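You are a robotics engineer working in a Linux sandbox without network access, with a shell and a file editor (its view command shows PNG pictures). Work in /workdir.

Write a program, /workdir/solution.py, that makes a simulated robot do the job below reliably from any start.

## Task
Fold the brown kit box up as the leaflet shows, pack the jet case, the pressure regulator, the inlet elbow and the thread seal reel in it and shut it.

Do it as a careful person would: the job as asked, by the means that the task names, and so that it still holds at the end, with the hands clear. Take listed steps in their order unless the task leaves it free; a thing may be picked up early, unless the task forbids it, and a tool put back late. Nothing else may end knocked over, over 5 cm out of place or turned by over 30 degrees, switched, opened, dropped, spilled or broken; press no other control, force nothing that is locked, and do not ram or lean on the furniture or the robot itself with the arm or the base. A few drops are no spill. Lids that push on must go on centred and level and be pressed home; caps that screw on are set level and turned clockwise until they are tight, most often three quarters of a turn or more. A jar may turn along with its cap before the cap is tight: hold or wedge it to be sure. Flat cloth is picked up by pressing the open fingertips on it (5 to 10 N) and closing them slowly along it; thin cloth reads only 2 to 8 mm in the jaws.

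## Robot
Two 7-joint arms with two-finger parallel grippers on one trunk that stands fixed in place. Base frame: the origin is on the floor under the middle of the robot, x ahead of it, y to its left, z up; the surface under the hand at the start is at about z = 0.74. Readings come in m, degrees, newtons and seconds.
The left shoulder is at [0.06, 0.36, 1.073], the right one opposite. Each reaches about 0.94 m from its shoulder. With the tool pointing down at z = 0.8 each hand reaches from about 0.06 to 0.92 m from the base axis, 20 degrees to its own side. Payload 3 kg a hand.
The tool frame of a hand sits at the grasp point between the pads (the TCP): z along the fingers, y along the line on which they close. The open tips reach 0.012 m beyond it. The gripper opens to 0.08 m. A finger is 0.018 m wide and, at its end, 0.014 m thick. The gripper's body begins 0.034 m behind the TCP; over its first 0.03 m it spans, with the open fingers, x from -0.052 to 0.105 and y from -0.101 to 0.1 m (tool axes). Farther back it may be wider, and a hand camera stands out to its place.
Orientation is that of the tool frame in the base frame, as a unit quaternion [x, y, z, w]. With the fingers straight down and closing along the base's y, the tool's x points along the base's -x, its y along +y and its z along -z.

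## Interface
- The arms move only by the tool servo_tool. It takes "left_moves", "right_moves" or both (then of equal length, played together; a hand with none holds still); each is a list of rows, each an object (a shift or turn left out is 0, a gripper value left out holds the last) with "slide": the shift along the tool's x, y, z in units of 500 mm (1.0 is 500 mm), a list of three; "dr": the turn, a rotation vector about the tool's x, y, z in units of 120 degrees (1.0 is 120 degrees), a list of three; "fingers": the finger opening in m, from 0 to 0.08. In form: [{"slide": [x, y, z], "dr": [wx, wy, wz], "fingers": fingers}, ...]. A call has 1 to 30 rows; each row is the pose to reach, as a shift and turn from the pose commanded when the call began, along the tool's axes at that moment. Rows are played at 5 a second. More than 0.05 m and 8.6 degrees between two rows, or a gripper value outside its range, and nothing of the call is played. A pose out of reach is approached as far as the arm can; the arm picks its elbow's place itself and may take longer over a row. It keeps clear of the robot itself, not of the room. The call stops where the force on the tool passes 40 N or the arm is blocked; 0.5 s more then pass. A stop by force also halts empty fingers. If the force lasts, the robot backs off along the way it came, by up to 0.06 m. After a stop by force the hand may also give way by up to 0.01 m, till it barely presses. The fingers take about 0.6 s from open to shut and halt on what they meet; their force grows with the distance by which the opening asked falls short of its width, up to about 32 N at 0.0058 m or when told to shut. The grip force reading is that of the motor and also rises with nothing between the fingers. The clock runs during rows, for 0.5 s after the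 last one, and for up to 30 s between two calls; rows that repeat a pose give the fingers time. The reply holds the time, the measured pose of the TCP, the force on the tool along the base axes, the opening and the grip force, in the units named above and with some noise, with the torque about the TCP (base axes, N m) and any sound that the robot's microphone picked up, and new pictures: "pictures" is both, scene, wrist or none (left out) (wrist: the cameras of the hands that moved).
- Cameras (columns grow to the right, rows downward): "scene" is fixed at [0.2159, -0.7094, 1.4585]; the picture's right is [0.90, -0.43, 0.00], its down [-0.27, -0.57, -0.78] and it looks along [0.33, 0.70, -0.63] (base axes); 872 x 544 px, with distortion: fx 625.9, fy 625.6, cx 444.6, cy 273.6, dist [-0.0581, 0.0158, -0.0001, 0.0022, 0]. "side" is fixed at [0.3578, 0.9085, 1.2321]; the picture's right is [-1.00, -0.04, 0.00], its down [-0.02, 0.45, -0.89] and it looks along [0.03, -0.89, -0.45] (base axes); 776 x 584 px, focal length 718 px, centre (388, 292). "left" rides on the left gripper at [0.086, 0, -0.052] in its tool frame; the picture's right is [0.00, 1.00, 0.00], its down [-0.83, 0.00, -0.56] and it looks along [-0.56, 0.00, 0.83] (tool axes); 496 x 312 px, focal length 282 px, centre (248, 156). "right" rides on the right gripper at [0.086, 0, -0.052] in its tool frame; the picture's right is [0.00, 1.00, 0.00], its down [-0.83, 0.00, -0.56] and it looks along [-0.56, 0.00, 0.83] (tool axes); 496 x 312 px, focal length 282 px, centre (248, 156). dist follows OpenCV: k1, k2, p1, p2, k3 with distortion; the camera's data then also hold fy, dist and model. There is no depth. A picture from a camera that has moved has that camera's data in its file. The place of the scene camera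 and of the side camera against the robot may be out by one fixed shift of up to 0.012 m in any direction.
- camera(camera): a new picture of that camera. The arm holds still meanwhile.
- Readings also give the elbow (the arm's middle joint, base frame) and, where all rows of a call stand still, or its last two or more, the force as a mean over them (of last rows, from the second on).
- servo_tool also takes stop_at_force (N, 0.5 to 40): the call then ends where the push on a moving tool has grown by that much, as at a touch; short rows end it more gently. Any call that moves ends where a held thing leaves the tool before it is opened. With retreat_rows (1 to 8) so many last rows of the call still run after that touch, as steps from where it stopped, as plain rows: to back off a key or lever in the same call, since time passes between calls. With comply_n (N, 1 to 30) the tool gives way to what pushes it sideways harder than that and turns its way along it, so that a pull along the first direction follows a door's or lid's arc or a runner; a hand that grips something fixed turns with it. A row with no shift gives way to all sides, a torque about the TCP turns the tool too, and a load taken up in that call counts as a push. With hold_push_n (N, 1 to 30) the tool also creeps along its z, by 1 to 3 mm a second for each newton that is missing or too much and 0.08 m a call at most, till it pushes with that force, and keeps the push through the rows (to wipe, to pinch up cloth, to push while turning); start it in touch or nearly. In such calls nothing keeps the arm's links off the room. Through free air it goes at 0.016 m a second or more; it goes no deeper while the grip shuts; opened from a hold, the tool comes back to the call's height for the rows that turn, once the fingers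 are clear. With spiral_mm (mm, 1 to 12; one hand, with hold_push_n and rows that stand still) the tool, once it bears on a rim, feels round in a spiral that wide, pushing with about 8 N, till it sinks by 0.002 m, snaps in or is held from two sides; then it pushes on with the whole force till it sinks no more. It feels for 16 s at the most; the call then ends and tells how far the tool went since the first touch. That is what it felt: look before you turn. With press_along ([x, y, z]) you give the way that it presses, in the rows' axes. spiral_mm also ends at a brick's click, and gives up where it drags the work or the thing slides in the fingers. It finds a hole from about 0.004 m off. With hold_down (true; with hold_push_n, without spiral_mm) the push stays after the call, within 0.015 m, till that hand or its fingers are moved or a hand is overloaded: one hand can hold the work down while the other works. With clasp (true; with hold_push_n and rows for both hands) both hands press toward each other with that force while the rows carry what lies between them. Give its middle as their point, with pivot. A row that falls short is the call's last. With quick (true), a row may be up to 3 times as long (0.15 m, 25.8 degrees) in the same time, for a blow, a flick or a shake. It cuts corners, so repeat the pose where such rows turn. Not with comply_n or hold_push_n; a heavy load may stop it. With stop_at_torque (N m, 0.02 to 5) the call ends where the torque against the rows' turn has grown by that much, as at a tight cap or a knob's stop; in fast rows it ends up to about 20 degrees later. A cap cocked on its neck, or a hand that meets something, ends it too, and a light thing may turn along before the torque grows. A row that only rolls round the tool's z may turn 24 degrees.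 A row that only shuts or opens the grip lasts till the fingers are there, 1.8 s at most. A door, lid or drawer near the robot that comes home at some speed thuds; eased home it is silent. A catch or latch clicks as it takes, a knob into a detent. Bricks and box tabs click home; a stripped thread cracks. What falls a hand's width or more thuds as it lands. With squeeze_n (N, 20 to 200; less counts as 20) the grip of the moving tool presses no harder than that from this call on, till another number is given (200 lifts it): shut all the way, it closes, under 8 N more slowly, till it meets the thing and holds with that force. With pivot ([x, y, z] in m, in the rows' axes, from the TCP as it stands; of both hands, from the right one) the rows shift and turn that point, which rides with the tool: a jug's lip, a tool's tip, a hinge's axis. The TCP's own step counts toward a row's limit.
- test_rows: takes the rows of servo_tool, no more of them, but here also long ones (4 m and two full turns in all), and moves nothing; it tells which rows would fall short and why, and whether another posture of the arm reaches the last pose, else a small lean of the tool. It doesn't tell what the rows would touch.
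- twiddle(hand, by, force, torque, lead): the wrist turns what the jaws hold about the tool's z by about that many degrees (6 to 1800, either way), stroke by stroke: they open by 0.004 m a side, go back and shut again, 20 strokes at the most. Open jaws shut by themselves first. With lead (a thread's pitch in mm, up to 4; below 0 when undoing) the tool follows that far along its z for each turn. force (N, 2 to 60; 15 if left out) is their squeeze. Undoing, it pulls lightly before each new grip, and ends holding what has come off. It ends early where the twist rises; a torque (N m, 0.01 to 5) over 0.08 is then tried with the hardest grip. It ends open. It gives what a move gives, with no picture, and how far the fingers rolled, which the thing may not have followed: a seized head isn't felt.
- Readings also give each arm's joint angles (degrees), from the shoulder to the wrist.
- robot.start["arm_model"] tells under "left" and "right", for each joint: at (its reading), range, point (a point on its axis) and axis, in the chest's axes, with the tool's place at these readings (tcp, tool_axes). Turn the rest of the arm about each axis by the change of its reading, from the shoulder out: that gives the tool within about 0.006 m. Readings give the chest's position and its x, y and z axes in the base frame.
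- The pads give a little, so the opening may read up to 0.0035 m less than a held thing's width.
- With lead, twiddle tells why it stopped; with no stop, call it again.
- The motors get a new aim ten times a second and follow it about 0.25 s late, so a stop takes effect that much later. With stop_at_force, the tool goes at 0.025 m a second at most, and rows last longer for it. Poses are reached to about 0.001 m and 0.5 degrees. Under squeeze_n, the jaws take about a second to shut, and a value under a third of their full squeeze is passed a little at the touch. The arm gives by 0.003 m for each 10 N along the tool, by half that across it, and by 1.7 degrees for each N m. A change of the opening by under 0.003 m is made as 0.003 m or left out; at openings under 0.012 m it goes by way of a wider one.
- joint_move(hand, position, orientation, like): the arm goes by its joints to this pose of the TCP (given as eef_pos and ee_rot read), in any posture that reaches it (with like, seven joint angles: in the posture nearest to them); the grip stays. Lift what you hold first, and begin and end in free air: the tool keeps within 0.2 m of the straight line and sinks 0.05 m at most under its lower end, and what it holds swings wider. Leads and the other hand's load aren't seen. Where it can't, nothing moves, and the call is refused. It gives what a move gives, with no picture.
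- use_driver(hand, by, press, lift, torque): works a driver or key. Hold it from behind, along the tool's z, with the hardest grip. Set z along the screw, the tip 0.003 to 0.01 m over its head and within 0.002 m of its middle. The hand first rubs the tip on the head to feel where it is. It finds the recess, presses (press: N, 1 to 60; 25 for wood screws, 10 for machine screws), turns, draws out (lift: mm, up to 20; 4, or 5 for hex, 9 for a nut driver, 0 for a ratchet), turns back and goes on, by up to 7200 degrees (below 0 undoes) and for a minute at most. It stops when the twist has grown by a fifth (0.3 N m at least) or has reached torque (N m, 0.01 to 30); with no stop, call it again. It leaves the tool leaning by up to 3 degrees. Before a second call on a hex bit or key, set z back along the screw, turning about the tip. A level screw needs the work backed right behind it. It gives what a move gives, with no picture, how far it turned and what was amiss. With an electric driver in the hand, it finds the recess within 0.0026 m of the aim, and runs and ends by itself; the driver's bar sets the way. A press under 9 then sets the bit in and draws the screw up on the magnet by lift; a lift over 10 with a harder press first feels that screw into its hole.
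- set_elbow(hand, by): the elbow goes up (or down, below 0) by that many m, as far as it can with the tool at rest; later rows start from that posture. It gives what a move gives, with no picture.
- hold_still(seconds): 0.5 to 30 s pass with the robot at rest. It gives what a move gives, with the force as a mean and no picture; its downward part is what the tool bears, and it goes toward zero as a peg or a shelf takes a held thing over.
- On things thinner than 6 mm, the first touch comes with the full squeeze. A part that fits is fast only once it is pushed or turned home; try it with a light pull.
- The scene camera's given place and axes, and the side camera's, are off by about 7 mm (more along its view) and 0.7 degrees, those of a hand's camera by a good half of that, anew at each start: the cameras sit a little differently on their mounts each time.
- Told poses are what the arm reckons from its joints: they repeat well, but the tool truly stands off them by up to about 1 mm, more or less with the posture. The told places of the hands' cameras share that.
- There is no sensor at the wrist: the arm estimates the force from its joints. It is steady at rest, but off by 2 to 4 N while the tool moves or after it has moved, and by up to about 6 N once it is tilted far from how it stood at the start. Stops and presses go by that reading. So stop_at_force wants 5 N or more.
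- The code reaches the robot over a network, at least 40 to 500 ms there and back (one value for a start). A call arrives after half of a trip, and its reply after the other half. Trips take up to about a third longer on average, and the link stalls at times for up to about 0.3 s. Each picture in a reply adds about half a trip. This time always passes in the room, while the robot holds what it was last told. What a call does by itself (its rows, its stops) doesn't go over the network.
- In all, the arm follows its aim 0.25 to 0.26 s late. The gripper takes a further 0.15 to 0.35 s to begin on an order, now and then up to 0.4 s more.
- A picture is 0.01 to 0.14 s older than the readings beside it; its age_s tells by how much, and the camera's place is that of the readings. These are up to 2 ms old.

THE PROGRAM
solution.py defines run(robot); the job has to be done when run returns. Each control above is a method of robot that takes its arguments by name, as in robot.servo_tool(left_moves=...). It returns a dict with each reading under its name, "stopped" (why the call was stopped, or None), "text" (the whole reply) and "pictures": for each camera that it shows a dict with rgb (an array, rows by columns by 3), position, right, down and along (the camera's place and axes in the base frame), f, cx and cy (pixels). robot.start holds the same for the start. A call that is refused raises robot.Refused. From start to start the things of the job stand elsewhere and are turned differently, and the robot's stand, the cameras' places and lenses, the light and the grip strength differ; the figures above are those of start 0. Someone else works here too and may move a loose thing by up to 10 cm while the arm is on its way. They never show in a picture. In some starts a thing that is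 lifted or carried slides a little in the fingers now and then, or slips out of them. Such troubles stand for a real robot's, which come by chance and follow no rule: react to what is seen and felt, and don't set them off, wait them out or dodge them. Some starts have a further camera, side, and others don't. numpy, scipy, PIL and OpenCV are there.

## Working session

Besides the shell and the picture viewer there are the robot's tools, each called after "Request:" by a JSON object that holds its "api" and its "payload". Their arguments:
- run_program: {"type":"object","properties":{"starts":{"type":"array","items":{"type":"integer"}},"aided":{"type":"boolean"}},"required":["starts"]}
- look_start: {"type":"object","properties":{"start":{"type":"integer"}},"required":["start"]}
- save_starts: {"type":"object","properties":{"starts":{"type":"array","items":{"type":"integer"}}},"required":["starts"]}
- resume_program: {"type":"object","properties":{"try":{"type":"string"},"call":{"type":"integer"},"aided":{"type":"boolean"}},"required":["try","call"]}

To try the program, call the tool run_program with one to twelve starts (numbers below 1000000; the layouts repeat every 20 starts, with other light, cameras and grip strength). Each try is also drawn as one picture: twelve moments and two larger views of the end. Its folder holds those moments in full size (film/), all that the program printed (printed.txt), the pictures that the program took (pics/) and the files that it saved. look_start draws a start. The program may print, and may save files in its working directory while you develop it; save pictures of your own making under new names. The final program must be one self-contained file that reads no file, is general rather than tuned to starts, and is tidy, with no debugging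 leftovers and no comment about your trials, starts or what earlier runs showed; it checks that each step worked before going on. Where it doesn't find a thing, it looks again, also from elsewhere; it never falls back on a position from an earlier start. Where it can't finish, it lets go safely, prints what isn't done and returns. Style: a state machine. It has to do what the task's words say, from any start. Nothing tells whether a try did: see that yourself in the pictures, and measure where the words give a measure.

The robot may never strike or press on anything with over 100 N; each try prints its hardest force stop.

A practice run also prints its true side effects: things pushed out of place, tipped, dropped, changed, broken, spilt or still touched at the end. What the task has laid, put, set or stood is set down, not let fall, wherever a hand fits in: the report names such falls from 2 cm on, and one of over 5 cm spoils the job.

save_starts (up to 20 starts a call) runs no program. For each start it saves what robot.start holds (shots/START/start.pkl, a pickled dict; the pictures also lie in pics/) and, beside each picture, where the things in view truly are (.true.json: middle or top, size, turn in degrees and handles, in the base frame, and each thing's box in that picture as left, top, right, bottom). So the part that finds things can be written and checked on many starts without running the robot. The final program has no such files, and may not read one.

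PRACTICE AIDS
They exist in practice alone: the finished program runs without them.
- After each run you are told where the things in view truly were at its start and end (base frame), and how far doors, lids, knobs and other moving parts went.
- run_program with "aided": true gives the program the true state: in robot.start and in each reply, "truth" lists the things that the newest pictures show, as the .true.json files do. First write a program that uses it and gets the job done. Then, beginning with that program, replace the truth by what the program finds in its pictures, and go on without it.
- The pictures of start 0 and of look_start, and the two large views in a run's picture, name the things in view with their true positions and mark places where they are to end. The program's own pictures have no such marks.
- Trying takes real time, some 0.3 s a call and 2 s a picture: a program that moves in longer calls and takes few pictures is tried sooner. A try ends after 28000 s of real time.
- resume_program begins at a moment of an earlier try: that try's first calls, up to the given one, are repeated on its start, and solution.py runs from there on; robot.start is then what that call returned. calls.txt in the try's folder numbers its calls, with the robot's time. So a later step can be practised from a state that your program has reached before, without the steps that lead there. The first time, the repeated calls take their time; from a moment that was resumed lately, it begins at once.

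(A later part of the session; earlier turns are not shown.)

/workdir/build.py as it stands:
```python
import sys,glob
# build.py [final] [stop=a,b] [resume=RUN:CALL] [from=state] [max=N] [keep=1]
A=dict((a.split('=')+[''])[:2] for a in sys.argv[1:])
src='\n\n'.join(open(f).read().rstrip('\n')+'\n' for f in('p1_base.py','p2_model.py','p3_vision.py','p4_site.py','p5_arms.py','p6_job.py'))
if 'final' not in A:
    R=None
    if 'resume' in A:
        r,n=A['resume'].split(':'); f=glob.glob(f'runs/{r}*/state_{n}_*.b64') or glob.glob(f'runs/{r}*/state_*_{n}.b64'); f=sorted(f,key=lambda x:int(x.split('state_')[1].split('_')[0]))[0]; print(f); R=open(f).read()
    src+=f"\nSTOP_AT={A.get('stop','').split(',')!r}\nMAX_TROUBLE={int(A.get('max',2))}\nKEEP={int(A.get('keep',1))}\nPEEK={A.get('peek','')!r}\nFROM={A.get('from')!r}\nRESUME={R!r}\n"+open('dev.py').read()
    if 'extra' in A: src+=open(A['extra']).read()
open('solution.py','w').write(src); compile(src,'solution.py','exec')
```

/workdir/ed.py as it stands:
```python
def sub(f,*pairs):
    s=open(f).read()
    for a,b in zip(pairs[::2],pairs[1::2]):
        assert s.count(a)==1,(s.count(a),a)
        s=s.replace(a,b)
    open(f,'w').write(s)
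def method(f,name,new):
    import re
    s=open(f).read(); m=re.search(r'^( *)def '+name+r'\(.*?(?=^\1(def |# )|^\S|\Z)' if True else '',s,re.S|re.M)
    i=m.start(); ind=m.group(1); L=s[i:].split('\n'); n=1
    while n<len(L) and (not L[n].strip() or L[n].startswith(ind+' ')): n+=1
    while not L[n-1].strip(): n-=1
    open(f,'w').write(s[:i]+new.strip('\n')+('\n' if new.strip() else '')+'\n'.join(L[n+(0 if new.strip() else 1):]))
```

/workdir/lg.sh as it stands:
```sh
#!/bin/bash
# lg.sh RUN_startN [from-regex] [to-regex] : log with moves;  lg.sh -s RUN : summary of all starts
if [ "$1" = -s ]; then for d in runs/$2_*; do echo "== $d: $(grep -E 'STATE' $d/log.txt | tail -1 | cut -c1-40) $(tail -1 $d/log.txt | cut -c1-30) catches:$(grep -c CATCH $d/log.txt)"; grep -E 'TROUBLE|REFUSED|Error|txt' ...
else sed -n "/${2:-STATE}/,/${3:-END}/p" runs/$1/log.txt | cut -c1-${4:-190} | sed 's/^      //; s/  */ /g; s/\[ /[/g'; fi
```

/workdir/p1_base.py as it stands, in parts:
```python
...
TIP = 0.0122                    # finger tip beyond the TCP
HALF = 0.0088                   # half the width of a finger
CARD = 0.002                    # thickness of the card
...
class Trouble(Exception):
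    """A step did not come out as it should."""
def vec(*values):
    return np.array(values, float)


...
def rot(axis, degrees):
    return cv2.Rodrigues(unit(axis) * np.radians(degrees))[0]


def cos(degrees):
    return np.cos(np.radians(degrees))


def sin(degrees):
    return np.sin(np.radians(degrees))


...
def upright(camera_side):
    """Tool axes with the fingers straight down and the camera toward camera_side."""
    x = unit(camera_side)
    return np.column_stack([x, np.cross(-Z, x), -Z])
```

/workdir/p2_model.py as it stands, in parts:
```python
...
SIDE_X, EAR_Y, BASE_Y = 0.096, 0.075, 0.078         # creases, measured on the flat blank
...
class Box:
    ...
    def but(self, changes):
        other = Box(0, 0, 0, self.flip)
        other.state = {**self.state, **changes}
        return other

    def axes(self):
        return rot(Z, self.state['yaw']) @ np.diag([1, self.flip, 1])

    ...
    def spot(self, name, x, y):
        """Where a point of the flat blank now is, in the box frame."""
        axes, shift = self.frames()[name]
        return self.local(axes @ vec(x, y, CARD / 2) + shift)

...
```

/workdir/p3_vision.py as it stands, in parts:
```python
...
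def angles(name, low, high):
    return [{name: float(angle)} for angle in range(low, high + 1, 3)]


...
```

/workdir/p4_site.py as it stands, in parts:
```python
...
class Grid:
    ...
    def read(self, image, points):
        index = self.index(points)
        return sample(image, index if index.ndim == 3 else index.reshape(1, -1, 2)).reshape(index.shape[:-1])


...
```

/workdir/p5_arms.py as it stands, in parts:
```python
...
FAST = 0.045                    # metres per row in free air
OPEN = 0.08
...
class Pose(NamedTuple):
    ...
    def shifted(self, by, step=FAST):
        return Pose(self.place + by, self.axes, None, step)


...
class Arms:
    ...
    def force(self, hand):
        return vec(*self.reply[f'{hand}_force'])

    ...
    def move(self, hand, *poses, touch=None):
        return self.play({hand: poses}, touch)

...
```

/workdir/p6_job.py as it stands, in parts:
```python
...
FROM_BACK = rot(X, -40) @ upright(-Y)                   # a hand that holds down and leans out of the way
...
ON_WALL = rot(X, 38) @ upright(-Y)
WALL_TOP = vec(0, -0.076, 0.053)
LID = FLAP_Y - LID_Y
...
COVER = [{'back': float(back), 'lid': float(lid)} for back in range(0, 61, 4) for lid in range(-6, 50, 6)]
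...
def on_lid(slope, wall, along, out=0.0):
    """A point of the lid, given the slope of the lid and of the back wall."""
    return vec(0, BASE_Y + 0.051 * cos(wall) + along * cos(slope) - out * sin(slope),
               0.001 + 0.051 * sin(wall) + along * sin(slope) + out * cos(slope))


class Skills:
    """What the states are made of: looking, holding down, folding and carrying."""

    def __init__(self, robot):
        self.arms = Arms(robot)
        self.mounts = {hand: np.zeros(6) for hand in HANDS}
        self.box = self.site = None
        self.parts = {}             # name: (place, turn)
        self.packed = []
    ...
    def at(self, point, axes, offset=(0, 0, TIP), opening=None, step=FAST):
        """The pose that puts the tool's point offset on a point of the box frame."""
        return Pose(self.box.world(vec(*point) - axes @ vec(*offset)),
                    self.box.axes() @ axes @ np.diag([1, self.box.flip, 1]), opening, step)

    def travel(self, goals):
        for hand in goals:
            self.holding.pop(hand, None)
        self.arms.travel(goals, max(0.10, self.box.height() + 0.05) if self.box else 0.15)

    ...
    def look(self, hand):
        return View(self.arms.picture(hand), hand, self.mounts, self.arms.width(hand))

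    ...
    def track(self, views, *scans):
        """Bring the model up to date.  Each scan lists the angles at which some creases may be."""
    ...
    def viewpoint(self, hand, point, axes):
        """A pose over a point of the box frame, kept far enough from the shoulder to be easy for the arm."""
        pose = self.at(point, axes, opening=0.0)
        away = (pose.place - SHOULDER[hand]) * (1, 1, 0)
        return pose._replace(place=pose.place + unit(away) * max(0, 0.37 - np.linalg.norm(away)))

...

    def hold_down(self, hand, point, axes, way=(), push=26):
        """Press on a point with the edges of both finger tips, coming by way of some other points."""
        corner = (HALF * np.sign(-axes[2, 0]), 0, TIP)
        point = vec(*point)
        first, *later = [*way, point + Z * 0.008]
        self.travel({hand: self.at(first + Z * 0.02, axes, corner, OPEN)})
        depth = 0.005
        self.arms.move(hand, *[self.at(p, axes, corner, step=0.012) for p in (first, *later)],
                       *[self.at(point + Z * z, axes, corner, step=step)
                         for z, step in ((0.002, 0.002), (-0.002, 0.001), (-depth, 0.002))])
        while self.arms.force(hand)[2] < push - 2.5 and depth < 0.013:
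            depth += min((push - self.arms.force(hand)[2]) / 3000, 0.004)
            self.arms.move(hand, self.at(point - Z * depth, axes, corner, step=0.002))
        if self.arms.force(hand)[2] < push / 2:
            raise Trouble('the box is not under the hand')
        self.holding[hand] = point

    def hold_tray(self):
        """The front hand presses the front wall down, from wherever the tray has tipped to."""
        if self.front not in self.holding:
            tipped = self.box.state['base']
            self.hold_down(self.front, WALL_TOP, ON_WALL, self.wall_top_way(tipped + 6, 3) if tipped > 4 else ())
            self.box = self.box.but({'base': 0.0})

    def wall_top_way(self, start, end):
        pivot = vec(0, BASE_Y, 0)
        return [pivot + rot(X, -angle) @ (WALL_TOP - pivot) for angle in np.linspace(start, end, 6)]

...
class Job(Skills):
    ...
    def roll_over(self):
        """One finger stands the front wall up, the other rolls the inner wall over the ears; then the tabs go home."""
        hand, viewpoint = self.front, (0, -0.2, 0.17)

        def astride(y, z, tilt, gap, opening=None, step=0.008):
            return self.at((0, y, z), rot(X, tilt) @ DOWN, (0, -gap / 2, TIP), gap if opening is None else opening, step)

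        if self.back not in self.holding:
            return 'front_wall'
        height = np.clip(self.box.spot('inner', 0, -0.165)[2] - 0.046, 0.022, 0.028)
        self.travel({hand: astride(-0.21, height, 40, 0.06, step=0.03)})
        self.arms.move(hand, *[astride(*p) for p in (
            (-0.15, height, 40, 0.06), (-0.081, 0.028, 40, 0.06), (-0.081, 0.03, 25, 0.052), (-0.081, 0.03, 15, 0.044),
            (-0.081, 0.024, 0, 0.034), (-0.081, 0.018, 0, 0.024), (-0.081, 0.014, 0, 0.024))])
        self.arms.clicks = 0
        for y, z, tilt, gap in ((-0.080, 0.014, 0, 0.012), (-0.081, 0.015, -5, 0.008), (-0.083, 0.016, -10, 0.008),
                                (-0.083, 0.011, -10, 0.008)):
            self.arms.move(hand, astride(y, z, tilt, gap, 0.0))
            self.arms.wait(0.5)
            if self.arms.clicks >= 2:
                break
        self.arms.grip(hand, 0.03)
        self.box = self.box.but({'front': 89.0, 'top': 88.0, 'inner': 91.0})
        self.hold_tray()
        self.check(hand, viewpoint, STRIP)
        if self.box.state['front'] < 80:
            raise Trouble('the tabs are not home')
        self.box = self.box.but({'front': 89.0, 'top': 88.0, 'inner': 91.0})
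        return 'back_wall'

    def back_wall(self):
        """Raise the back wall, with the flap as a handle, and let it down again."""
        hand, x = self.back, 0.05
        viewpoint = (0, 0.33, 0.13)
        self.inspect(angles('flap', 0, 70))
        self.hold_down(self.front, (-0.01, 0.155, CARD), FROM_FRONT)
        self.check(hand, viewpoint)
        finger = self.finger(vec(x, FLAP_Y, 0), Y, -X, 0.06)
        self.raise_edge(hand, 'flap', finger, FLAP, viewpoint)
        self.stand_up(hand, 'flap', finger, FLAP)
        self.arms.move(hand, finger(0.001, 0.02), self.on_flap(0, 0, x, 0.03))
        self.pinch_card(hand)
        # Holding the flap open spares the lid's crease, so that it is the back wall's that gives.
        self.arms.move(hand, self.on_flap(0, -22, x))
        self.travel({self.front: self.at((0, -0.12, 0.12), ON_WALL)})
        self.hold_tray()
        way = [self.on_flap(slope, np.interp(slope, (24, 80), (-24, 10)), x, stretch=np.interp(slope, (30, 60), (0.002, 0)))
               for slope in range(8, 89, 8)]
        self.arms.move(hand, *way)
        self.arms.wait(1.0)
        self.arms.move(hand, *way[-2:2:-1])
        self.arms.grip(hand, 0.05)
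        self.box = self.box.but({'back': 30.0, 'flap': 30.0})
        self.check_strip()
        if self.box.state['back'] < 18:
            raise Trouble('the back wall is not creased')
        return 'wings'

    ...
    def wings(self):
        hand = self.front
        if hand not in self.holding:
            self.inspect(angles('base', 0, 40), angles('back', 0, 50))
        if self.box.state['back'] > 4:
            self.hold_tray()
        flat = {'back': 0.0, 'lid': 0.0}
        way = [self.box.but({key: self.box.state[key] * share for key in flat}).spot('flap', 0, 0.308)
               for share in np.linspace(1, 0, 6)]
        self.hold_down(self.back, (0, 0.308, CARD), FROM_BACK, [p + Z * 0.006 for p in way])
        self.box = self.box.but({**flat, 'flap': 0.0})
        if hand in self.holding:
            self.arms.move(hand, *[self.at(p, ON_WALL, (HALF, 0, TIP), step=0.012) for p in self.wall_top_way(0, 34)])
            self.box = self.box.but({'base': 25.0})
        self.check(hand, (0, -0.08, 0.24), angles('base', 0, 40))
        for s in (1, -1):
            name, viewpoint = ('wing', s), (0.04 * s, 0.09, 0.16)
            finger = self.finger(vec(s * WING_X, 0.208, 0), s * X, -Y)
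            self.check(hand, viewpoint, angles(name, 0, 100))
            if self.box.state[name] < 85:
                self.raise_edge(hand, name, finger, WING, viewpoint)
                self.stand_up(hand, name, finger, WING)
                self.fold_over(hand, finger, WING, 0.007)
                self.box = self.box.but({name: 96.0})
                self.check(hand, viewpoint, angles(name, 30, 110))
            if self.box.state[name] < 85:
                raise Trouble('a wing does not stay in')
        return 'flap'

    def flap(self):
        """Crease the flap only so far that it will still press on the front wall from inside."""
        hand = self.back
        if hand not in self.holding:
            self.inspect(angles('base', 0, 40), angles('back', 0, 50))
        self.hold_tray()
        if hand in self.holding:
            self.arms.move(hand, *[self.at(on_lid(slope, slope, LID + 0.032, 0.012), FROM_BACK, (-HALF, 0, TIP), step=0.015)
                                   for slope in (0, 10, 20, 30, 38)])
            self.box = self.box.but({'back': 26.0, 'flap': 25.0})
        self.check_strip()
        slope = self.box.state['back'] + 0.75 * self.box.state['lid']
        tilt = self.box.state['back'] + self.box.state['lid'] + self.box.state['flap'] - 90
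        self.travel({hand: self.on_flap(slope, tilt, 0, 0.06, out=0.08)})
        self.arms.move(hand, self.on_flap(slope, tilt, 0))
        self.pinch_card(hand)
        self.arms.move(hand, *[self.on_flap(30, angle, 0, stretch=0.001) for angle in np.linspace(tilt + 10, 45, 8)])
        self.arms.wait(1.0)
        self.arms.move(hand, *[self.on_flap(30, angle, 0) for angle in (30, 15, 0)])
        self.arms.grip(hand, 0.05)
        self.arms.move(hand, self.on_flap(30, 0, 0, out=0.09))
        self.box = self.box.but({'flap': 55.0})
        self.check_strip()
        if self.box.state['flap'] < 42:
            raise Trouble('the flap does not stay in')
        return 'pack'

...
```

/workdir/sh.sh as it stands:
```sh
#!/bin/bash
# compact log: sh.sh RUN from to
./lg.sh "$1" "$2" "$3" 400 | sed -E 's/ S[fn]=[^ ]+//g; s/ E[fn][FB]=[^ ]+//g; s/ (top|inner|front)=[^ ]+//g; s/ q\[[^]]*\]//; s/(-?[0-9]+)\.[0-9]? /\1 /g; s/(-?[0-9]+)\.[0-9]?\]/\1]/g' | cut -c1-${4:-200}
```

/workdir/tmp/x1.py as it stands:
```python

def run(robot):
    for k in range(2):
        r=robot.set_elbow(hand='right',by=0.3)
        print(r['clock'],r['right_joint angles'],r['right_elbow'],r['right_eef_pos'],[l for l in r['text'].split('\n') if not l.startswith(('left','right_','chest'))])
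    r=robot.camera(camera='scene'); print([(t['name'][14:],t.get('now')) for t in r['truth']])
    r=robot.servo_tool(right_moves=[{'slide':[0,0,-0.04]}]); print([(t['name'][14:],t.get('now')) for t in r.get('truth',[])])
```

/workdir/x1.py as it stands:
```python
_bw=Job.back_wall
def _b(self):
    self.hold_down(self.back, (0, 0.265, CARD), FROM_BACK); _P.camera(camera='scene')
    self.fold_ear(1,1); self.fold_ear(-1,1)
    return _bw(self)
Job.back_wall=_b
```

```bash
cd /workdir && sed -i 's#s/\\\[ /\[/g'"'"'; fi#s/\\[ /[/g'"'"' | head -${N:-60}; fi#' lg.sh && tail -1 lg.sh && sed -i 's#^./lg.sh#N=9999 ./lg.sh#; s#| cut -c1-${4:-200}#| grep -E "${G:-.}" | cut -c1-${4:-170} | head -${N:-60}#' sh.sh && tail -1 sh.sh && python3 - <<'E'
from ed import *
sub('p6_job.py',"(-0.081, 0.014, 0, 0.024))])","(-0.081, 0.014, 0, 0.024),\n            (-0.0835, 0.014, 0, 0.016))])",
"((-0.080, 0.014, 0, 0.012), (-0.081","((-0.0795, 0.014, 0, 0.008), (-0.081",
"way=(), push=26)","way=(), push=24)")
E
python3 build.py resume=047_start3:215 peek=back_wall,wings,flap,pack,shut,verify max=0 extra=x1.py
```

```text
else sed -n "/${2:-STATE}/,/${3:-END}/p" runs/$1/log.txt | cut -c1-${4:-190} | sed 's/^      //; s/  */ /g; s/\[ /[/g' | head -${N:-60}; fi
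N=9999 ./lg.sh "$1" "$2" "$3" 400 | sed -E 's/ S[fn]=[^ ]+//g; s/ E[fn][FB]=[^ ]+//g; s/ (top|inner|front)=[^ ]+//g; s/ q\[[^]]*\]//; s/(-?[0-9]+)\.[0-9]? /\1 /g; s/(-?[0-9]+)\.[0-9]?\]/\1]/g' | grep -E "${G:-.}" | cut -c1-${4:-170} | head -${N:-60}
runs/047_start3/state_215_roll_over.b64
```

Request:
{"api": "resume_program", "payload": {"try": "047_start3", "call": 215, "aided": true}}

```text
start 3: the program ran to its end; ended at 523 s after 79 calls; force stops 1, the hardest at 40 N; side effects: kit box roll is still touched; kit box flap is still touched; picture: runs/056_start3/film.png
truly, at the start (base frame, m): brown kit box middle [0.452, -0.16, 0.741], turned -12.0 degrees; jet case middle [0.412, -0.441, 0.75], turned -152.0 degrees; brown kit box inside top [0.452, -0.159, 0.742], turned -12.0 degrees; pressure regulator middle [0.648, -0.521, 0.751], turned -42.0 degrees; inlet elbow middle [0.393, 0.168, 0.75], turned 80.0 degrees; thread seal reel middle [0.458, 0.314, 0.749], turned 142.0 degrees; brown kit box lid middle [0.494, 0.038, 0.741], turned to 0.0 degrees (shut 90.0, open 0.0); brown kit box right lid wing middle [0.604, 0.018, 0.741], turned to 0.0 degrees (shut 90.0, open 0.0); brown kit box lid flap middle [0.513, 0.131, 0.741], turned to 0.0 degrees (shut 90.0, open 0.0); brown kit box back wall middle [0.473, -0.059, 0.741], turned to -0.0 degrees (shut 90.0, open 0.0); brown kit box left lid wing middle [0.385, 0.064, 0.741], turned to 0.0 degrees (shut 90.0, open 0.0); brown kit box right back ear middle [0.592, -0.085, 0.741], turned to 0.0 degrees (shut 90.0, open 0.0); leaflet middle [0.754, -0.083, 0.873], turned -87.0 degrees; brown kit box inner wall middle [0.419, -0.316, 0.741], turned to -0.0 degrees (shut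 90.0, open 0.0); brown kit box left back ear middle [0.354, -0.034, 0.741], turned to 0.0 degrees (shut 90.0, open 0.0); brown kit box wall top middle [0.424, -0.289, 0.741], turned to -0.0 degrees (shut 90.0, open 0.0)
truly, at the end (base frame, m): brown kit box middle [0.437, -0.051, 0.741], turned 1.0 degrees; jet case middle [0.412, -0.441, 0.75], turned -152.0 degrees; pressure regulator middle [0.648, -0.521, 0.751], turned -42.0 degrees; inlet elbow middle [0.569, 0.39, 0.75], turned 90.0 degrees; thread seal reel middle [0.459, 0.39, 0.749], turned 172.0 degrees; brown kit box wall top middle [0.437, -0.126, 0.792], turned to 84.8 degrees (shut 90.0, open 0.0); brown kit box lid flap middle [0.434, 0.245, 0.75], turned to 24.8 degrees (shut 90.0, open 0.0); brown kit box inner wall middle [0.437, -0.123, 0.767], turned to 94.3 degrees (shut 90.0, open 0.0); brown kit box front wall middle [0.437, -0.129, 0.767], turned to 89.5 degrees (shut 90.0, open 0.0); brown kit box left front ear middle [0.371, -0.127, 0.766], turned to 89.6 degrees (shut 90.0, open 0.0); brown kit box lid middle [0.435, 0.152, 0.743], turned to -4.2 degrees (shut 90.0, open 0.0); brown kit box right side middle [0.533, -0.05, 0.767], turned to 90.2 degrees (shut 90.0, open 0.0); brown kit box left side middle [0.341, -0.052, 0.767], turned to 90.1 degrees (shut 90.0, open 0.0); brown kit box right lid wing middle [0.547, 0.156, 0.743], turned to 0.4 degrees (shut 90.0, open 0.0); brown kit box left lid wing middle [0.323, 0.154, 0.743], turned to 0.3 degrees (shut 90.0, open 0.0); brown kit box right back ear middle [0.505, 0.024, 0.766], turned to 92.0 degrees (shut 90.0, open 0.0)
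truly, parts that move: brown kit box lid turns from 90 (shut) to 0 (open) degrees: 0 at the start, -4.3 to 10 on the way, -4.2 at the end; brown kit box right lid wing turns from 90 (shut) to 0 (open) degrees: 0 at the start, 0 to 0.5 on the way, 0.4 at the end; brown kit box lid flap turns from 90 (shut) to 0 (open) degrees: 0 at the start, 0 to 89.7 on the way, 24.8 at the end; brown kit box back wall turns from 90 (shut) to 0 (open) degrees: -0 at the start, -2 to 80.4 on the way, 30 at the end; brown kit box left lid wing turns from 90 (shut) to 0 (open) degrees: 0 at the start, 0 to 0.3 on the way, 0.3 at the end; brown kit box right back ear turns from 90 (shut) to 0 (open) degrees: 0 at the start, 0 to 157.3 on the way, 92 at the end; brown kit box inner wall turns from 90 (shut) to 0 (open) degrees: -0 at the start, -0 to 102.8 on the way, 94.3 at the end; brown kit box left back ear turns from 90 (shut) to 0 (open) degrees: 0 at the start, 0 to 156 on the way, 91.2 at the end
stopped by harness ['wings']
```

```bash
cd /workdir && N=12 ./sh.sh 056_start3 '#216' 'STATE back'; echo; tail -9 runs/056_start3/log.txt | sed -E 's/ S[fn]=[^ ]+//g; s/ E[fn][FB]=[^ ]+//g; s/ (top|inner|front)=[^ ]+//g; s/  +/ /g' | cut -c1-200
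```

```text
#216 t360 s r [0 -194 51] F[-1 -0 -1] w59 B[0.436, -0.047, 0.741]1 IW=3 WT=46 RBE=79 LBE=79 FW=32 RFE=80 LFE=81
#217 t366 s r [0 -70 30] F[-2 12 7] w18 IW=64 FW=89 WT=97 RFE=90 LFE=90 RS=90 LS=90
#218 t367 s r [0 -71 30] F[-3 6 6] w15 IW=82 WT=84
#220 t369 s r [0 -72 31] F[-0 5 8] w13 IW=96 WT=74
#222 t372 s r [0 -75 31] F[-0 1 8] w9 IW=102 WT=78
#224 t374 s r [0 -75 31] F[-4 -1 24] w9.6
#226 t377 s r [0 -74 32] F[-2 2 1] w29.6
#227 t381 s r [0 -76 97 ] F[0 -0 0 ] w79.5
#228 t384 s r [-0 -76 68] F[-1 0 15] w79 WT=84 IW=95
#228 t384 txt ['heard: click, click']
#229 t385 s r [-0 -76 68] F[-3 0 21] w79.5
#230 t388 s r [-0 -200 182] F[-0 1 -0] w0.0

#289 t512 txt ['left hand out of reach, approached as far as the arm can: row 1']
#291 t512 fit n289 sh0.000 (0.436,-0.044,0.5) err(-0.0,1.8,0.5) tilt0 back=33/30 lid=-3/-0 flap=25/37
#291 t512 STATE wings
 #292 t516 s l [ 0.5 284.5 213. ] F[0.5 0.6 2.1] w79.5 q[-18 -18 31 156 48 46 -8]
 #293 t520 s l [ 0.7 268.7 167.8] F[0.4 0.8 3.4] w79.5 q[-21 -7 30 155 68 47 44]
 #294 t523 s l [ 1.8 312.9 31.6] F[0.2 1.8 3.2] w79.5 q[-25 22 28 149 72 31 22] B[0.437, -0.05, 0.741]1.0 LF=24 L=-4
#294 t523 txt ['stopped in row 14 (right hand): the force on the tool passed its limit at 40 N (the readings are from after the stop); the commanded pose is now the measured one']
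#294 t523 TROUBLE wings stopped in row 14 (right hand): the force on the tool passed its limit at 40 N (the readings are from after the stop); the commanded pose is now the measured one ['wings', 'hol
#294 t523 END
```

```bash
cd /workdir && python3 - <<'E'
from ed import *
method('p6_job.py','hold_down','''
    def on_tips(self, point, axes, step):
        """The pose that puts the lower edges of both open finger tips on a point."""
        return self.at(point, axes, (HALF if axes[2, 0] < -0.01 else -HALF, 0, TIP), OPEN, step)

    def hold_down(self, hand, point, axes, way=(), push=24):
        """Press on a point with both finger tips, coming by way of some other (point, axes)."""
        point = vec(*point)
        way = [*way, (point + Z * 0.008, axes)]
        self.travel({hand: self.on_tips(*way[0], FAST).shifted(Z * 0.02)._replace(opening=OPEN)})
        depth = 0.005
        self.arms.move(hand, *[self.on_tips(*place, 0.012) for place in way],
                       *[self.on_tips(point + Z * z, axes, step) for z, step in ((0.002, 0.002), (-0.002, 0.001), (-depth, 0.002))])
        while self.arms.force(hand)[2] < push - 2.5 and depth < 0.013:
            depth += min((push - self.arms.force(hand)[2]) / 3000, 0.004)
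            self.arms.move(hand, self.on_tips(point - Z * depth, axes, 0.002))
        if self.arms.force(hand)[2] < push / 2:
            raise Trouble('the box is not under the hand')
        self.holding[hand] = point
''')
method('p6_job.py','wall_top_way','')
sub('p6_job.py',"self.wall_top_way(tipped + 6, 3)","tray_way(tipped + 6, 3)",
"class Skills:","""def tray_way(start, end):
    \"\"\"How the front hand follows the wall top while the tray tips about the back wall's crease.\"\"\"
    pivot = vec(0, BASE_Y, 0)
    return [(pivot + rot(X, -angle) @ (WALL_TOP - pivot), ON_WALL) for angle in np.linspace(start, end, 6)]


def flap_way(slope):
    \"\"\"How the back hand presses a raised lid and then its flap flat, with the fingers clear of the flap's edge.\"\"\"
    stages = [(s, s + 55) for s in np.linspace(slope, 0, 5)] + [(0, flap) for flap in (45, 35, 25, 15)]
    return [(on_lid(s, s, LID) + 0.032 * vec(0, cos(flap), sin(flap)), rot(X, -np.clip(78 - flap, 0, 40)) @ upright(-Y))
            for s, flap in stages]


class Skills:""",
"""        flat = {'back': 0.0, 'lid': 0.0}
        way = [self.box.but({key: self.box.state[key] * share for key in flat}).spot('flap', 0, 0.308)
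               for share in np.linspace(1, 0, 6)]
        self.hold_down(self.back, (0, 0.308, CARD), FROM_BACK, [p + Z * 0.006 for p in way])
        self.box = self.box.but({**flat, 'flap': 0.0})
        if hand in self.holding:
            self.arms.move(hand, *[self.at(p, ON_WALL, (HALF, 0, TIP), step=0.012) for p in self.wall_top_way(0, 34)])
""","""        self.hold_down(self.back, (0, 0.308, CARD), FROM_BACK, flap_way(self.box.state['back'] + self.box.state['lid']))
        self.box = self.box.but({'back': 0.0, 'lid': 0.0, 'flap': 0.0})
        if hand in self.holding:
            self.arms.move(hand, *[self.on_tips(*place, 0.012) for place in tray_way(0, 34)])
""",
"""            self.arms.move(hand, *[self.at(on_lid(slope, slope, LID + 0.032, 0.012), FROM_BACK, (-HALF, 0, TIP), step=0.015)
                                   for slope in (0, 10, 20, 30, 38)])
            self.box = self.box.but({'back': 26.0, 'flap': 25.0})
""","""            self.arms.move(hand, *[self.on_tips(*place, 0.015) for place in flap_way(32)[::-1]])
            self.box = self.box.but({'back': 26.0, 'flap': 15.0})
""",
"        tilt = self.box.state['back'] + self.box.state['lid'] + self.box.state['flap'] - 90\n",
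"        if slope < 15:\n            raise Trouble('the lid does not rise')\n        tilt = max(-45, self.box.state['back'] + self.box.state['lid'] + self.box.state['flap'] - 90)\n")
method('p6_job.py','check_strip','''
    def check_cover(self):
        """Look at back wall, lid and flap from over the lid."""
        self.travel({self.back: self.viewpoint(self.back, (0, 0.28, 0.24), upright(-Y))})
        self.track([self.look(self.back)], COVER, angles('flap', 0, 90))
''')
s=open('p6_job.py').read().replace('check_strip','check_cover'); open('p6_job.py','w').write(s)
E
python3 build.py resume=047_start3:215 peek=back_wall,wings,flap,pack,shut,verify max=0 extra=x1.py
```

```text
runs/047_start3/state_215_roll_over.b64
```

Request:
{"api": "resume_program", "payload": {"try": "047_start3", "call": 215, "aided": true}}

```text
start 3: the program ran to its end; ended at 366 s after 2 calls; force stops 1, the hardest at 40 N; side effects: kit box front is still touched; kit box inner is still touched; kit box back is still touched; picture: runs/057_start3/film.png
truly, at the start (base frame, m): brown kit box middle [0.452, -0.16, 0.741], turned -12.0 degrees; jet case middle [0.412, -0.441, 0.75], turned -152.0 degrees; brown kit box inside top [0.452, -0.159, 0.742], turned -12.0 degrees; pressure regulator middle [0.648, -0.521, 0.751], turned -42.0 degrees; inlet elbow middle [0.393, 0.168, 0.75], turned 80.0 degrees; thread seal reel middle [0.458, 0.314, 0.749], turned 142.0 degrees; brown kit box lid middle [0.494, 0.038, 0.741], turned to 0.0 degrees (shut 90.0, open 0.0); brown kit box right lid wing middle [0.604, 0.018, 0.741], turned to 0.0 degrees (shut 90.0, open 0.0); brown kit box lid flap middle [0.513, 0.131, 0.741], turned to 0.0 degrees (shut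 90.0, open 0.0); brown kit box back wall middle [0.473, -0.059, 0.741], turned to -0.0 degrees (shut 90.0, open 0.0); brown kit box left lid wing middle [0.385, 0.064, 0.741], turned to 0.0 degrees (shut 90.0, open 0.0); brown kit box right back ear middle [0.592, -0.085, 0.741], turned to 0.0 degrees (shut 90.0, open 0.0); leaflet middle [0.754, -0.083, 0.873], turned -87.0 degrees; brown kit box inner wall middle [0.419, -0.316, 0.741], turned to -0.0 degrees (shut 90.0, open 0.0); brown kit box left back ear middle [0.354, -0.034, 0.741], turned to 0.0 degrees (shut 90.0, open 0.0); brown kit box wall top middle [0.424, -0.289, 0.741], turned to -0.0 degrees (shut 90.0, open 0.0)
truly, at the end (base frame, m): brown kit box middle [0.437, -0.047, 0.741], turned 1.0 degrees; jet case middle [0.412, -0.441, 0.75], turned -152.0 degrees; brown kit box inside top [0.437, -0.046, 0.743], turned 1.0 degrees; pressure regulator middle [0.648, -0.521, 0.751], turned -42.0 degrees; thread seal reel middle [0.459, 0.39, 0.749], turned 172.0 degrees; brown kit box inner wall middle [0.438, -0.113, 0.768], turned to 71.0 degrees (shut 90.0, open 0.0); brown kit box front wall middle [0.438, -0.126, 0.767], turned to 89.0 degrees (shut 90.0, open 0.0); brown kit box wall top middle [0.438, -0.123, 0.792], turned to 92.2 degrees (shut 90.0, open 0.0); brown kit box back wall middle [0.435, 0.056, 0.741], turned to 0.1 degrees (shut 90.0, open 0.0); brown kit box left front ear middle [0.371, -0.124, 0.766], turned to 89.6 degrees (shut 90.0, open 0.0); brown kit box right back ear middle [0.505, 0.035, 0.766], turned to 79.2 degrees (shut 90.0, open 0.0); brown kit box lid middle [0.434, 0.155, 0.741], turned to -0.0 degrees (shut 90.0, open 0.0); brown kit box left back ear middle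 [0.367, 0.032, 0.766], turned to 79.0 degrees (shut 90.0, open 0.0); brown kit box left side middle [0.341, -0.049, 0.767], turned to 90.2 degrees (shut 90.0, open 0.0); brown kit box right side middle [0.533, -0.045, 0.767], turned to 90.3 degrees (shut 90.0, open 0.0); brown kit box right lid wing middle [0.545, 0.161, 0.741], turned to 0.3 degrees (shut 90.0, open 0.0)
truly, parts that move: brown kit box lid turns from 90 (shut) to 0 (open) degrees: 0 at the start, 0 to 0.5 on the way, -0 at the end; brown kit box right lid wing turns from 90 (shut) to 0 (open) degrees: 0 at the start, 0 to 0.3 on the way, 0.3 at the end; brown kit box lid flap turns from 90 (shut) to 0 (open) degrees: 0 at the start, 0 to 0 on the way, 0 at the end; brown kit box back wall turns from 90 (shut) to 0 (open) degrees: -0 at the start, -0.1 to 0.1 on the way, 0.1 at the end; brown kit box left lid wing turns from 90 (shut) to 0 (open) degrees: 0 at the start, 0 to 0.2 on the way, 0.2 at the end; brown kit box right back ear turns from 90 (shut) to 0 (open) degrees: 0 at the start, 0 to 79.3 on the way, 79.2 at the end; brown kit box inner wall turns from 90 (shut) to 0 (open) degrees: -0 at the start, -0 to 71 on the way, 71 at the end; brown kit box left back ear turns from 90 (shut) to 0 (open) degrees: 0 at the start, 0 to 79 on the way, 79 at the end
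stopped by harness ['roll_over']
```

```bash
cd /workdir && ls && wc -l p*.py && cat build.py && cat sh.sh && cat ed.py
```

```text
build.py
dev.py
e1.py
e2.py
e3.py
e4.py
e5.py
e6.py
e7.py
e8.py
ed.py
f1.py
f10.py
f11.py
f12.py
f13.py
f14.py
f2.py
f3.py
f4.py
f5.py
f6.py
f7.py
f8.py
f9.py
fv.py
ik.py
kin.py
lay.py
lg.sh
lib0.py
lib1.py
mock.py
mont.py
p1_base.py
p2_model.py
p3_vision.py
p4_site.py
p5_arms.py
p6_job.py
pics
runs
sh.sh
shots
solution.py
start0
t1.py
t2.py
t3.py
t4.py
t5.py
t6.py
t7.py
t8.py
tmp
util.py
x1.py
   59 p1_base.py
  108 p2_model.py
  187 p3_vision.py
  191 p4_site.py
  159 p5_arms.py
  694 p6_job.py
 1398 total
import sys,glob
# build.py [final] [stop=a,b] [resume=RUN:CALL] [from=state] [max=N] [keep=1]
A=dict((a.split('=')+[''])[:2] for a in sys.argv[1:])
src='\n\n'.join(open(f).read().rstrip('\n')+'\n' for f in('p1_base.py','p2_model.py','p3_vision.py','p4_site.py','p5_arms.py','p6_job.py'))
if 'final' not in A:
    R=None
    if 'resume' in A:
        r,n=A['resume'].split(':'); f=glob.glob(f'runs/{r}*/state_{n}_*.b64') or glob.glob(f'runs/{r}*/state_*_{n}.b64'); f=sorted(f,key=lambda x:int(x.split('state_')[1].split('_')[0]))[0]; print(f); R=open(f).read()
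    src+=f"\nSTOP_AT={A.get('stop','').split(',')!r}\nMAX_TROUBLE={int(A.get('max',2))}\nKEEP={int(A.get('keep',1))}\nPEEK={A.get('peek','')!r}\nFROM={A.get('from')!r}\nRESUME={R!r}\n"+open('dev.py').read()
    if 'extra' in A: src+=open(A['extra']).read()
open('solution.py','w').write(src); compile(src,'solution.py','exec')
#!/bin/bash
# compact log: sh.sh RUN from to
N=9999 ./lg.sh "$1" "$2" "$3" 400 | sed -E 's/ S[fn]=[^ ]+//g; s/ E[fn][FB]=[^ ]+//g; s/ (top|inner|front)=[^ ]+//g; s/ q\[[^]]*\]//; s/(-?[0-9]+)\.[0-9]? /\1 /g; s/(-?[0-9]+)\.[0-9]?\]/\1]/g' | grep -E "${G:-.}" | cut -c1-${4:-170} | head -${N:-60}
def sub(f,*pairs):
    s=open(f).read()
    for a,b in zip(pairs[::2],pairs[1::2]):
        assert s.count(a)==1,(s.count(a),a)
        s=s.replace(a,b)
    open(f,'w').write(s)
def method(f,name,new):
    import re
    s=open(f).read(); m=re.search(r'^( *)def '+name+r'\(.*?(?=^\1(def |# )|^\S|\Z)' if True else '',s,re.S|re.M)
    i=m.start(); ind=m.group(1); L=s[i:].split('\n'); n=1
    while n<len(L) and (not L[n].strip() or L[n].startswith(ind+' ')): n+=1
    while not L[n-1].strip(): n-=1
    open(f,'w').write(s[:i]+new.strip('\n')+('\n' if new.strip() else '')+'\n'.join(L[n+(0 if new.strip() else 1):]))
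```

```bash
cd /workdir && cat p1_base.py p2_model.py
```

```text
"""Fold the brown kit box as its leaflet shows, pack the four parts and shut it.

The job is a state machine (class Job).  The box is tracked as a hinged model whose outline is
matched to the hand cameras' pictures.  Box frame: origin in the middle of the base on the table,
y toward the lid, x toward the side that is farther from the robot, z up.
"""
import re
from typing import NamedTuple

import cv2
import numpy as np
from scipy.spatial.transform import Rotation

X, Y, Z = np.eye(3)
TABLE = 0.74                    # height of the table top
TIP = 0.0122                    # finger tip beyond the TCP
HALF = 0.0088                   # half the width of a finger
CARD = 0.002                    # thickness of the card
HANDS = ('left', 'right')


class Trouble(Exception):
    """A step did not come out as it should."""


def vec(*values):
    return np.array(values, float)


def unit(v):
    return np.asarray(v, float) / np.linalg.norm(v)


def rot(axis, degrees):
    return cv2.Rodrigues(unit(axis) * np.radians(degrees))[0]


def cos(degrees):
    return np.cos(np.radians(degrees))


def sin(degrees):
    return np.sin(np.radians(degrees))


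def wrap(degrees, period=360):
    return (degrees + period / 2) % period - period / 2


def turn_between(a, b):
    return np.degrees(Rotation.from_matrix(a.T @ b).as_rotvec())


def upright(camera_side):
    """Tool axes with the fingers straight down and the camera toward camera_side."""
    x = unit(camera_side)
    return np.column_stack([x, np.cross(-Z, x), -Z])


# ---------------------------------------------------------------- the box as a hinged model

SIDE_X, EAR_Y, BASE_Y = 0.096, 0.075, 0.078         # creases, measured on the flat blank
WALL, TOP_Y, LID_Y, WING_X, FLAP_Y = 0.0506, -0.1344, 0.1287, 0.0922, 0.2762
SIDE_EDGE, FRONT_EDGE, WING_EDGE, FLAP_EDGE = 0.1467, -0.1838, 0.134, 0.319


def both_halves(half):
    return half + [(-x, y) for x, y in reversed(half)]


def make_panels():
    """name: (parent, a point of the crease, direction away from the crease, flat outline)"""
    panels = {
        'base': (None, (0, BASE_Y), (0, -1), both_halves([(SIDE_X, -BASE_Y), (SIDE_X, BASE_Y)])),
        'front': ('base', (0, -BASE_Y), (0, -1), both_halves([(SIDE_X, -BASE_Y), (SIDE_X, -LID_Y)])),
        'top': ('front', (0, -LID_Y), (0, -1), both_halves([(0.094, -LID_Y), (0.094, TOP_Y)])),
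        'inner': ('top', (0, TOP_Y), (0, -1), both_halves([
            (0.094, TOP_Y), (0.091, FRONT_EDGE), (0.070, FRONT_EDGE), (0.068, -0.1865),
            (0.037, -0.1865), (0.035, FRONT_EDGE)])),
        'back': (None, (0, BASE_Y), (0, 1), both_halves([(SIDE_X, BASE_Y), (SIDE_X, LID_Y)])),
        'lid': ('back', (0, LID_Y), (0, 1), both_halves([(WING_X, LID_Y), (WING_X, FLAP_Y + 0.001)])),
        'flap': ('lid', (0, FLAP_Y), (0, 1), both_halves([(0.087, FLAP_Y), (0.075, FLAP_EDGE)]))}
    ears = {-1: [(0.0975, EAR_Y), (0.145, EAR_Y), (0.145, 0.1175), (0.1355, 0.136), (0.0975, 0.136)],
            1: [(0.0975, EAR_Y), (0.145, EAR_Y), (0.145, 0.1135), (0.1355, 0.132), (0.0975, 0.132)]}
    wing = [(WING_X, 0.133), (0.105, 0.138), (0.117, 0.149), (0.128, 0.1685), (WING_EDGE, 0.1815),
            (WING_EDGE, 0.2543), (WING_X, 0.271)]
    side = [(SIDE_X, -EAR_Y), (SIDE_EDGE, -EAR_Y), (SIDE_EDGE, EAR_Y), (SIDE_X, EAR_Y)]
    for s in (1, -1):
        panels['side', s] = ('base', (s * SIDE_X, 0), (s, 0), [(s * x, y) for x, y in side])
        panels['wing', s] = ('lid', (s * WING_X, 0), (s, 0), [(s * x, y) for x, y in wing])
        for e, ear in ears.items():
            panels['ear', s, e] = (('side', s), (0, e * EAR_Y), (0, e), [(s * x, e * y) for x, y in ear])
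    return panels


PANELS = make_panels()


def hangs_on(name, creases):
    """Whether a panel moves with one of those creases."""
    return name is not None and (name in creases or hangs_on(PANELS[name][0], creases))


def rim_samples(outline, spacing=0.005):
    """Points along a panel's rim, each with a second point a little farther along."""
    points = []
    for a, b in zip(np.array(outline), np.roll(outline, -1, axis=0)):
        length = np.linalg.norm(b - a)
        count = int(length / spacing) if length > 0.008 else 0
        for t in (np.arange(count) + 0.5) / max(count, 1):
            points.append([a + (b - a) * t, a + (b - a) * (t + 0.001 / length)])
    return np.array(points)


RIMS = {name: rim_samples(panel[3]) for name, panel in PANELS.items()}


class Box:
    """Place, turn and crease angles of the box.  flip is -1 where its frame is a mirrored one.

    The base and the back wall both turn about the crease between them, measured from the table."""

    def __init__(self, x, y, yaw, flip):
        self.flip = flip
        self.state = {'x': x, 'y': y, 'yaw': yaw, **{name: 0.0 for name in PANELS}}

    def but(self, changes):
        other = Box(0, 0, 0, self.flip)
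        other.state = {**self.state, **changes}
        return other

    def axes(self):
        return rot(Z, self.state['yaw']) @ np.diag([1, self.flip, 1])

    def origin(self):
        return vec(self.state['x'], self.state['y'], TABLE)

    def world(self, points):
        return np.asarray(points, float) @ self.axes().T + self.origin()

    def local(self, points):
        return (np.asarray(points, float) - self.origin()) @ self.axes()

    def frames(self):
        """For each panel, the map from the flat blank to the base frame."""
        frames = {}
        for name, (parent, crease, out, _) in PANELS.items():
            axes, shift = frames[parent] if parent else (self.axes(), self.origin())
            fold = rot(vec(out[1], -out[0], 0), self.state[name])
            pivot = vec(*crease, CARD / 2)
            frames[name] = (axes @ fold, shift + axes @ (pivot - fold @ pivot))
        return frames

    def spot(self, name, x, y):
        """Where a point of the flat blank now is, in the box frame."""
        axes, shift = self.frames()[name]
        return self.local(axes @ vec(x, y, CARD / 2) + shift)

    def height(self):
        return max(slab[..., 2].max() for slab in self.slabs().values()) - TABLE

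    def slabs(self):
        """For each panel, the corners of its lower and upper face in the base frame."""
        return {name: np.array([[vec(*p, z) for p in PANELS[name][3]] for z in (0, CARD)]) @ axes.T + shift
                for name, (axes, shift) in self.frames().items()}
```

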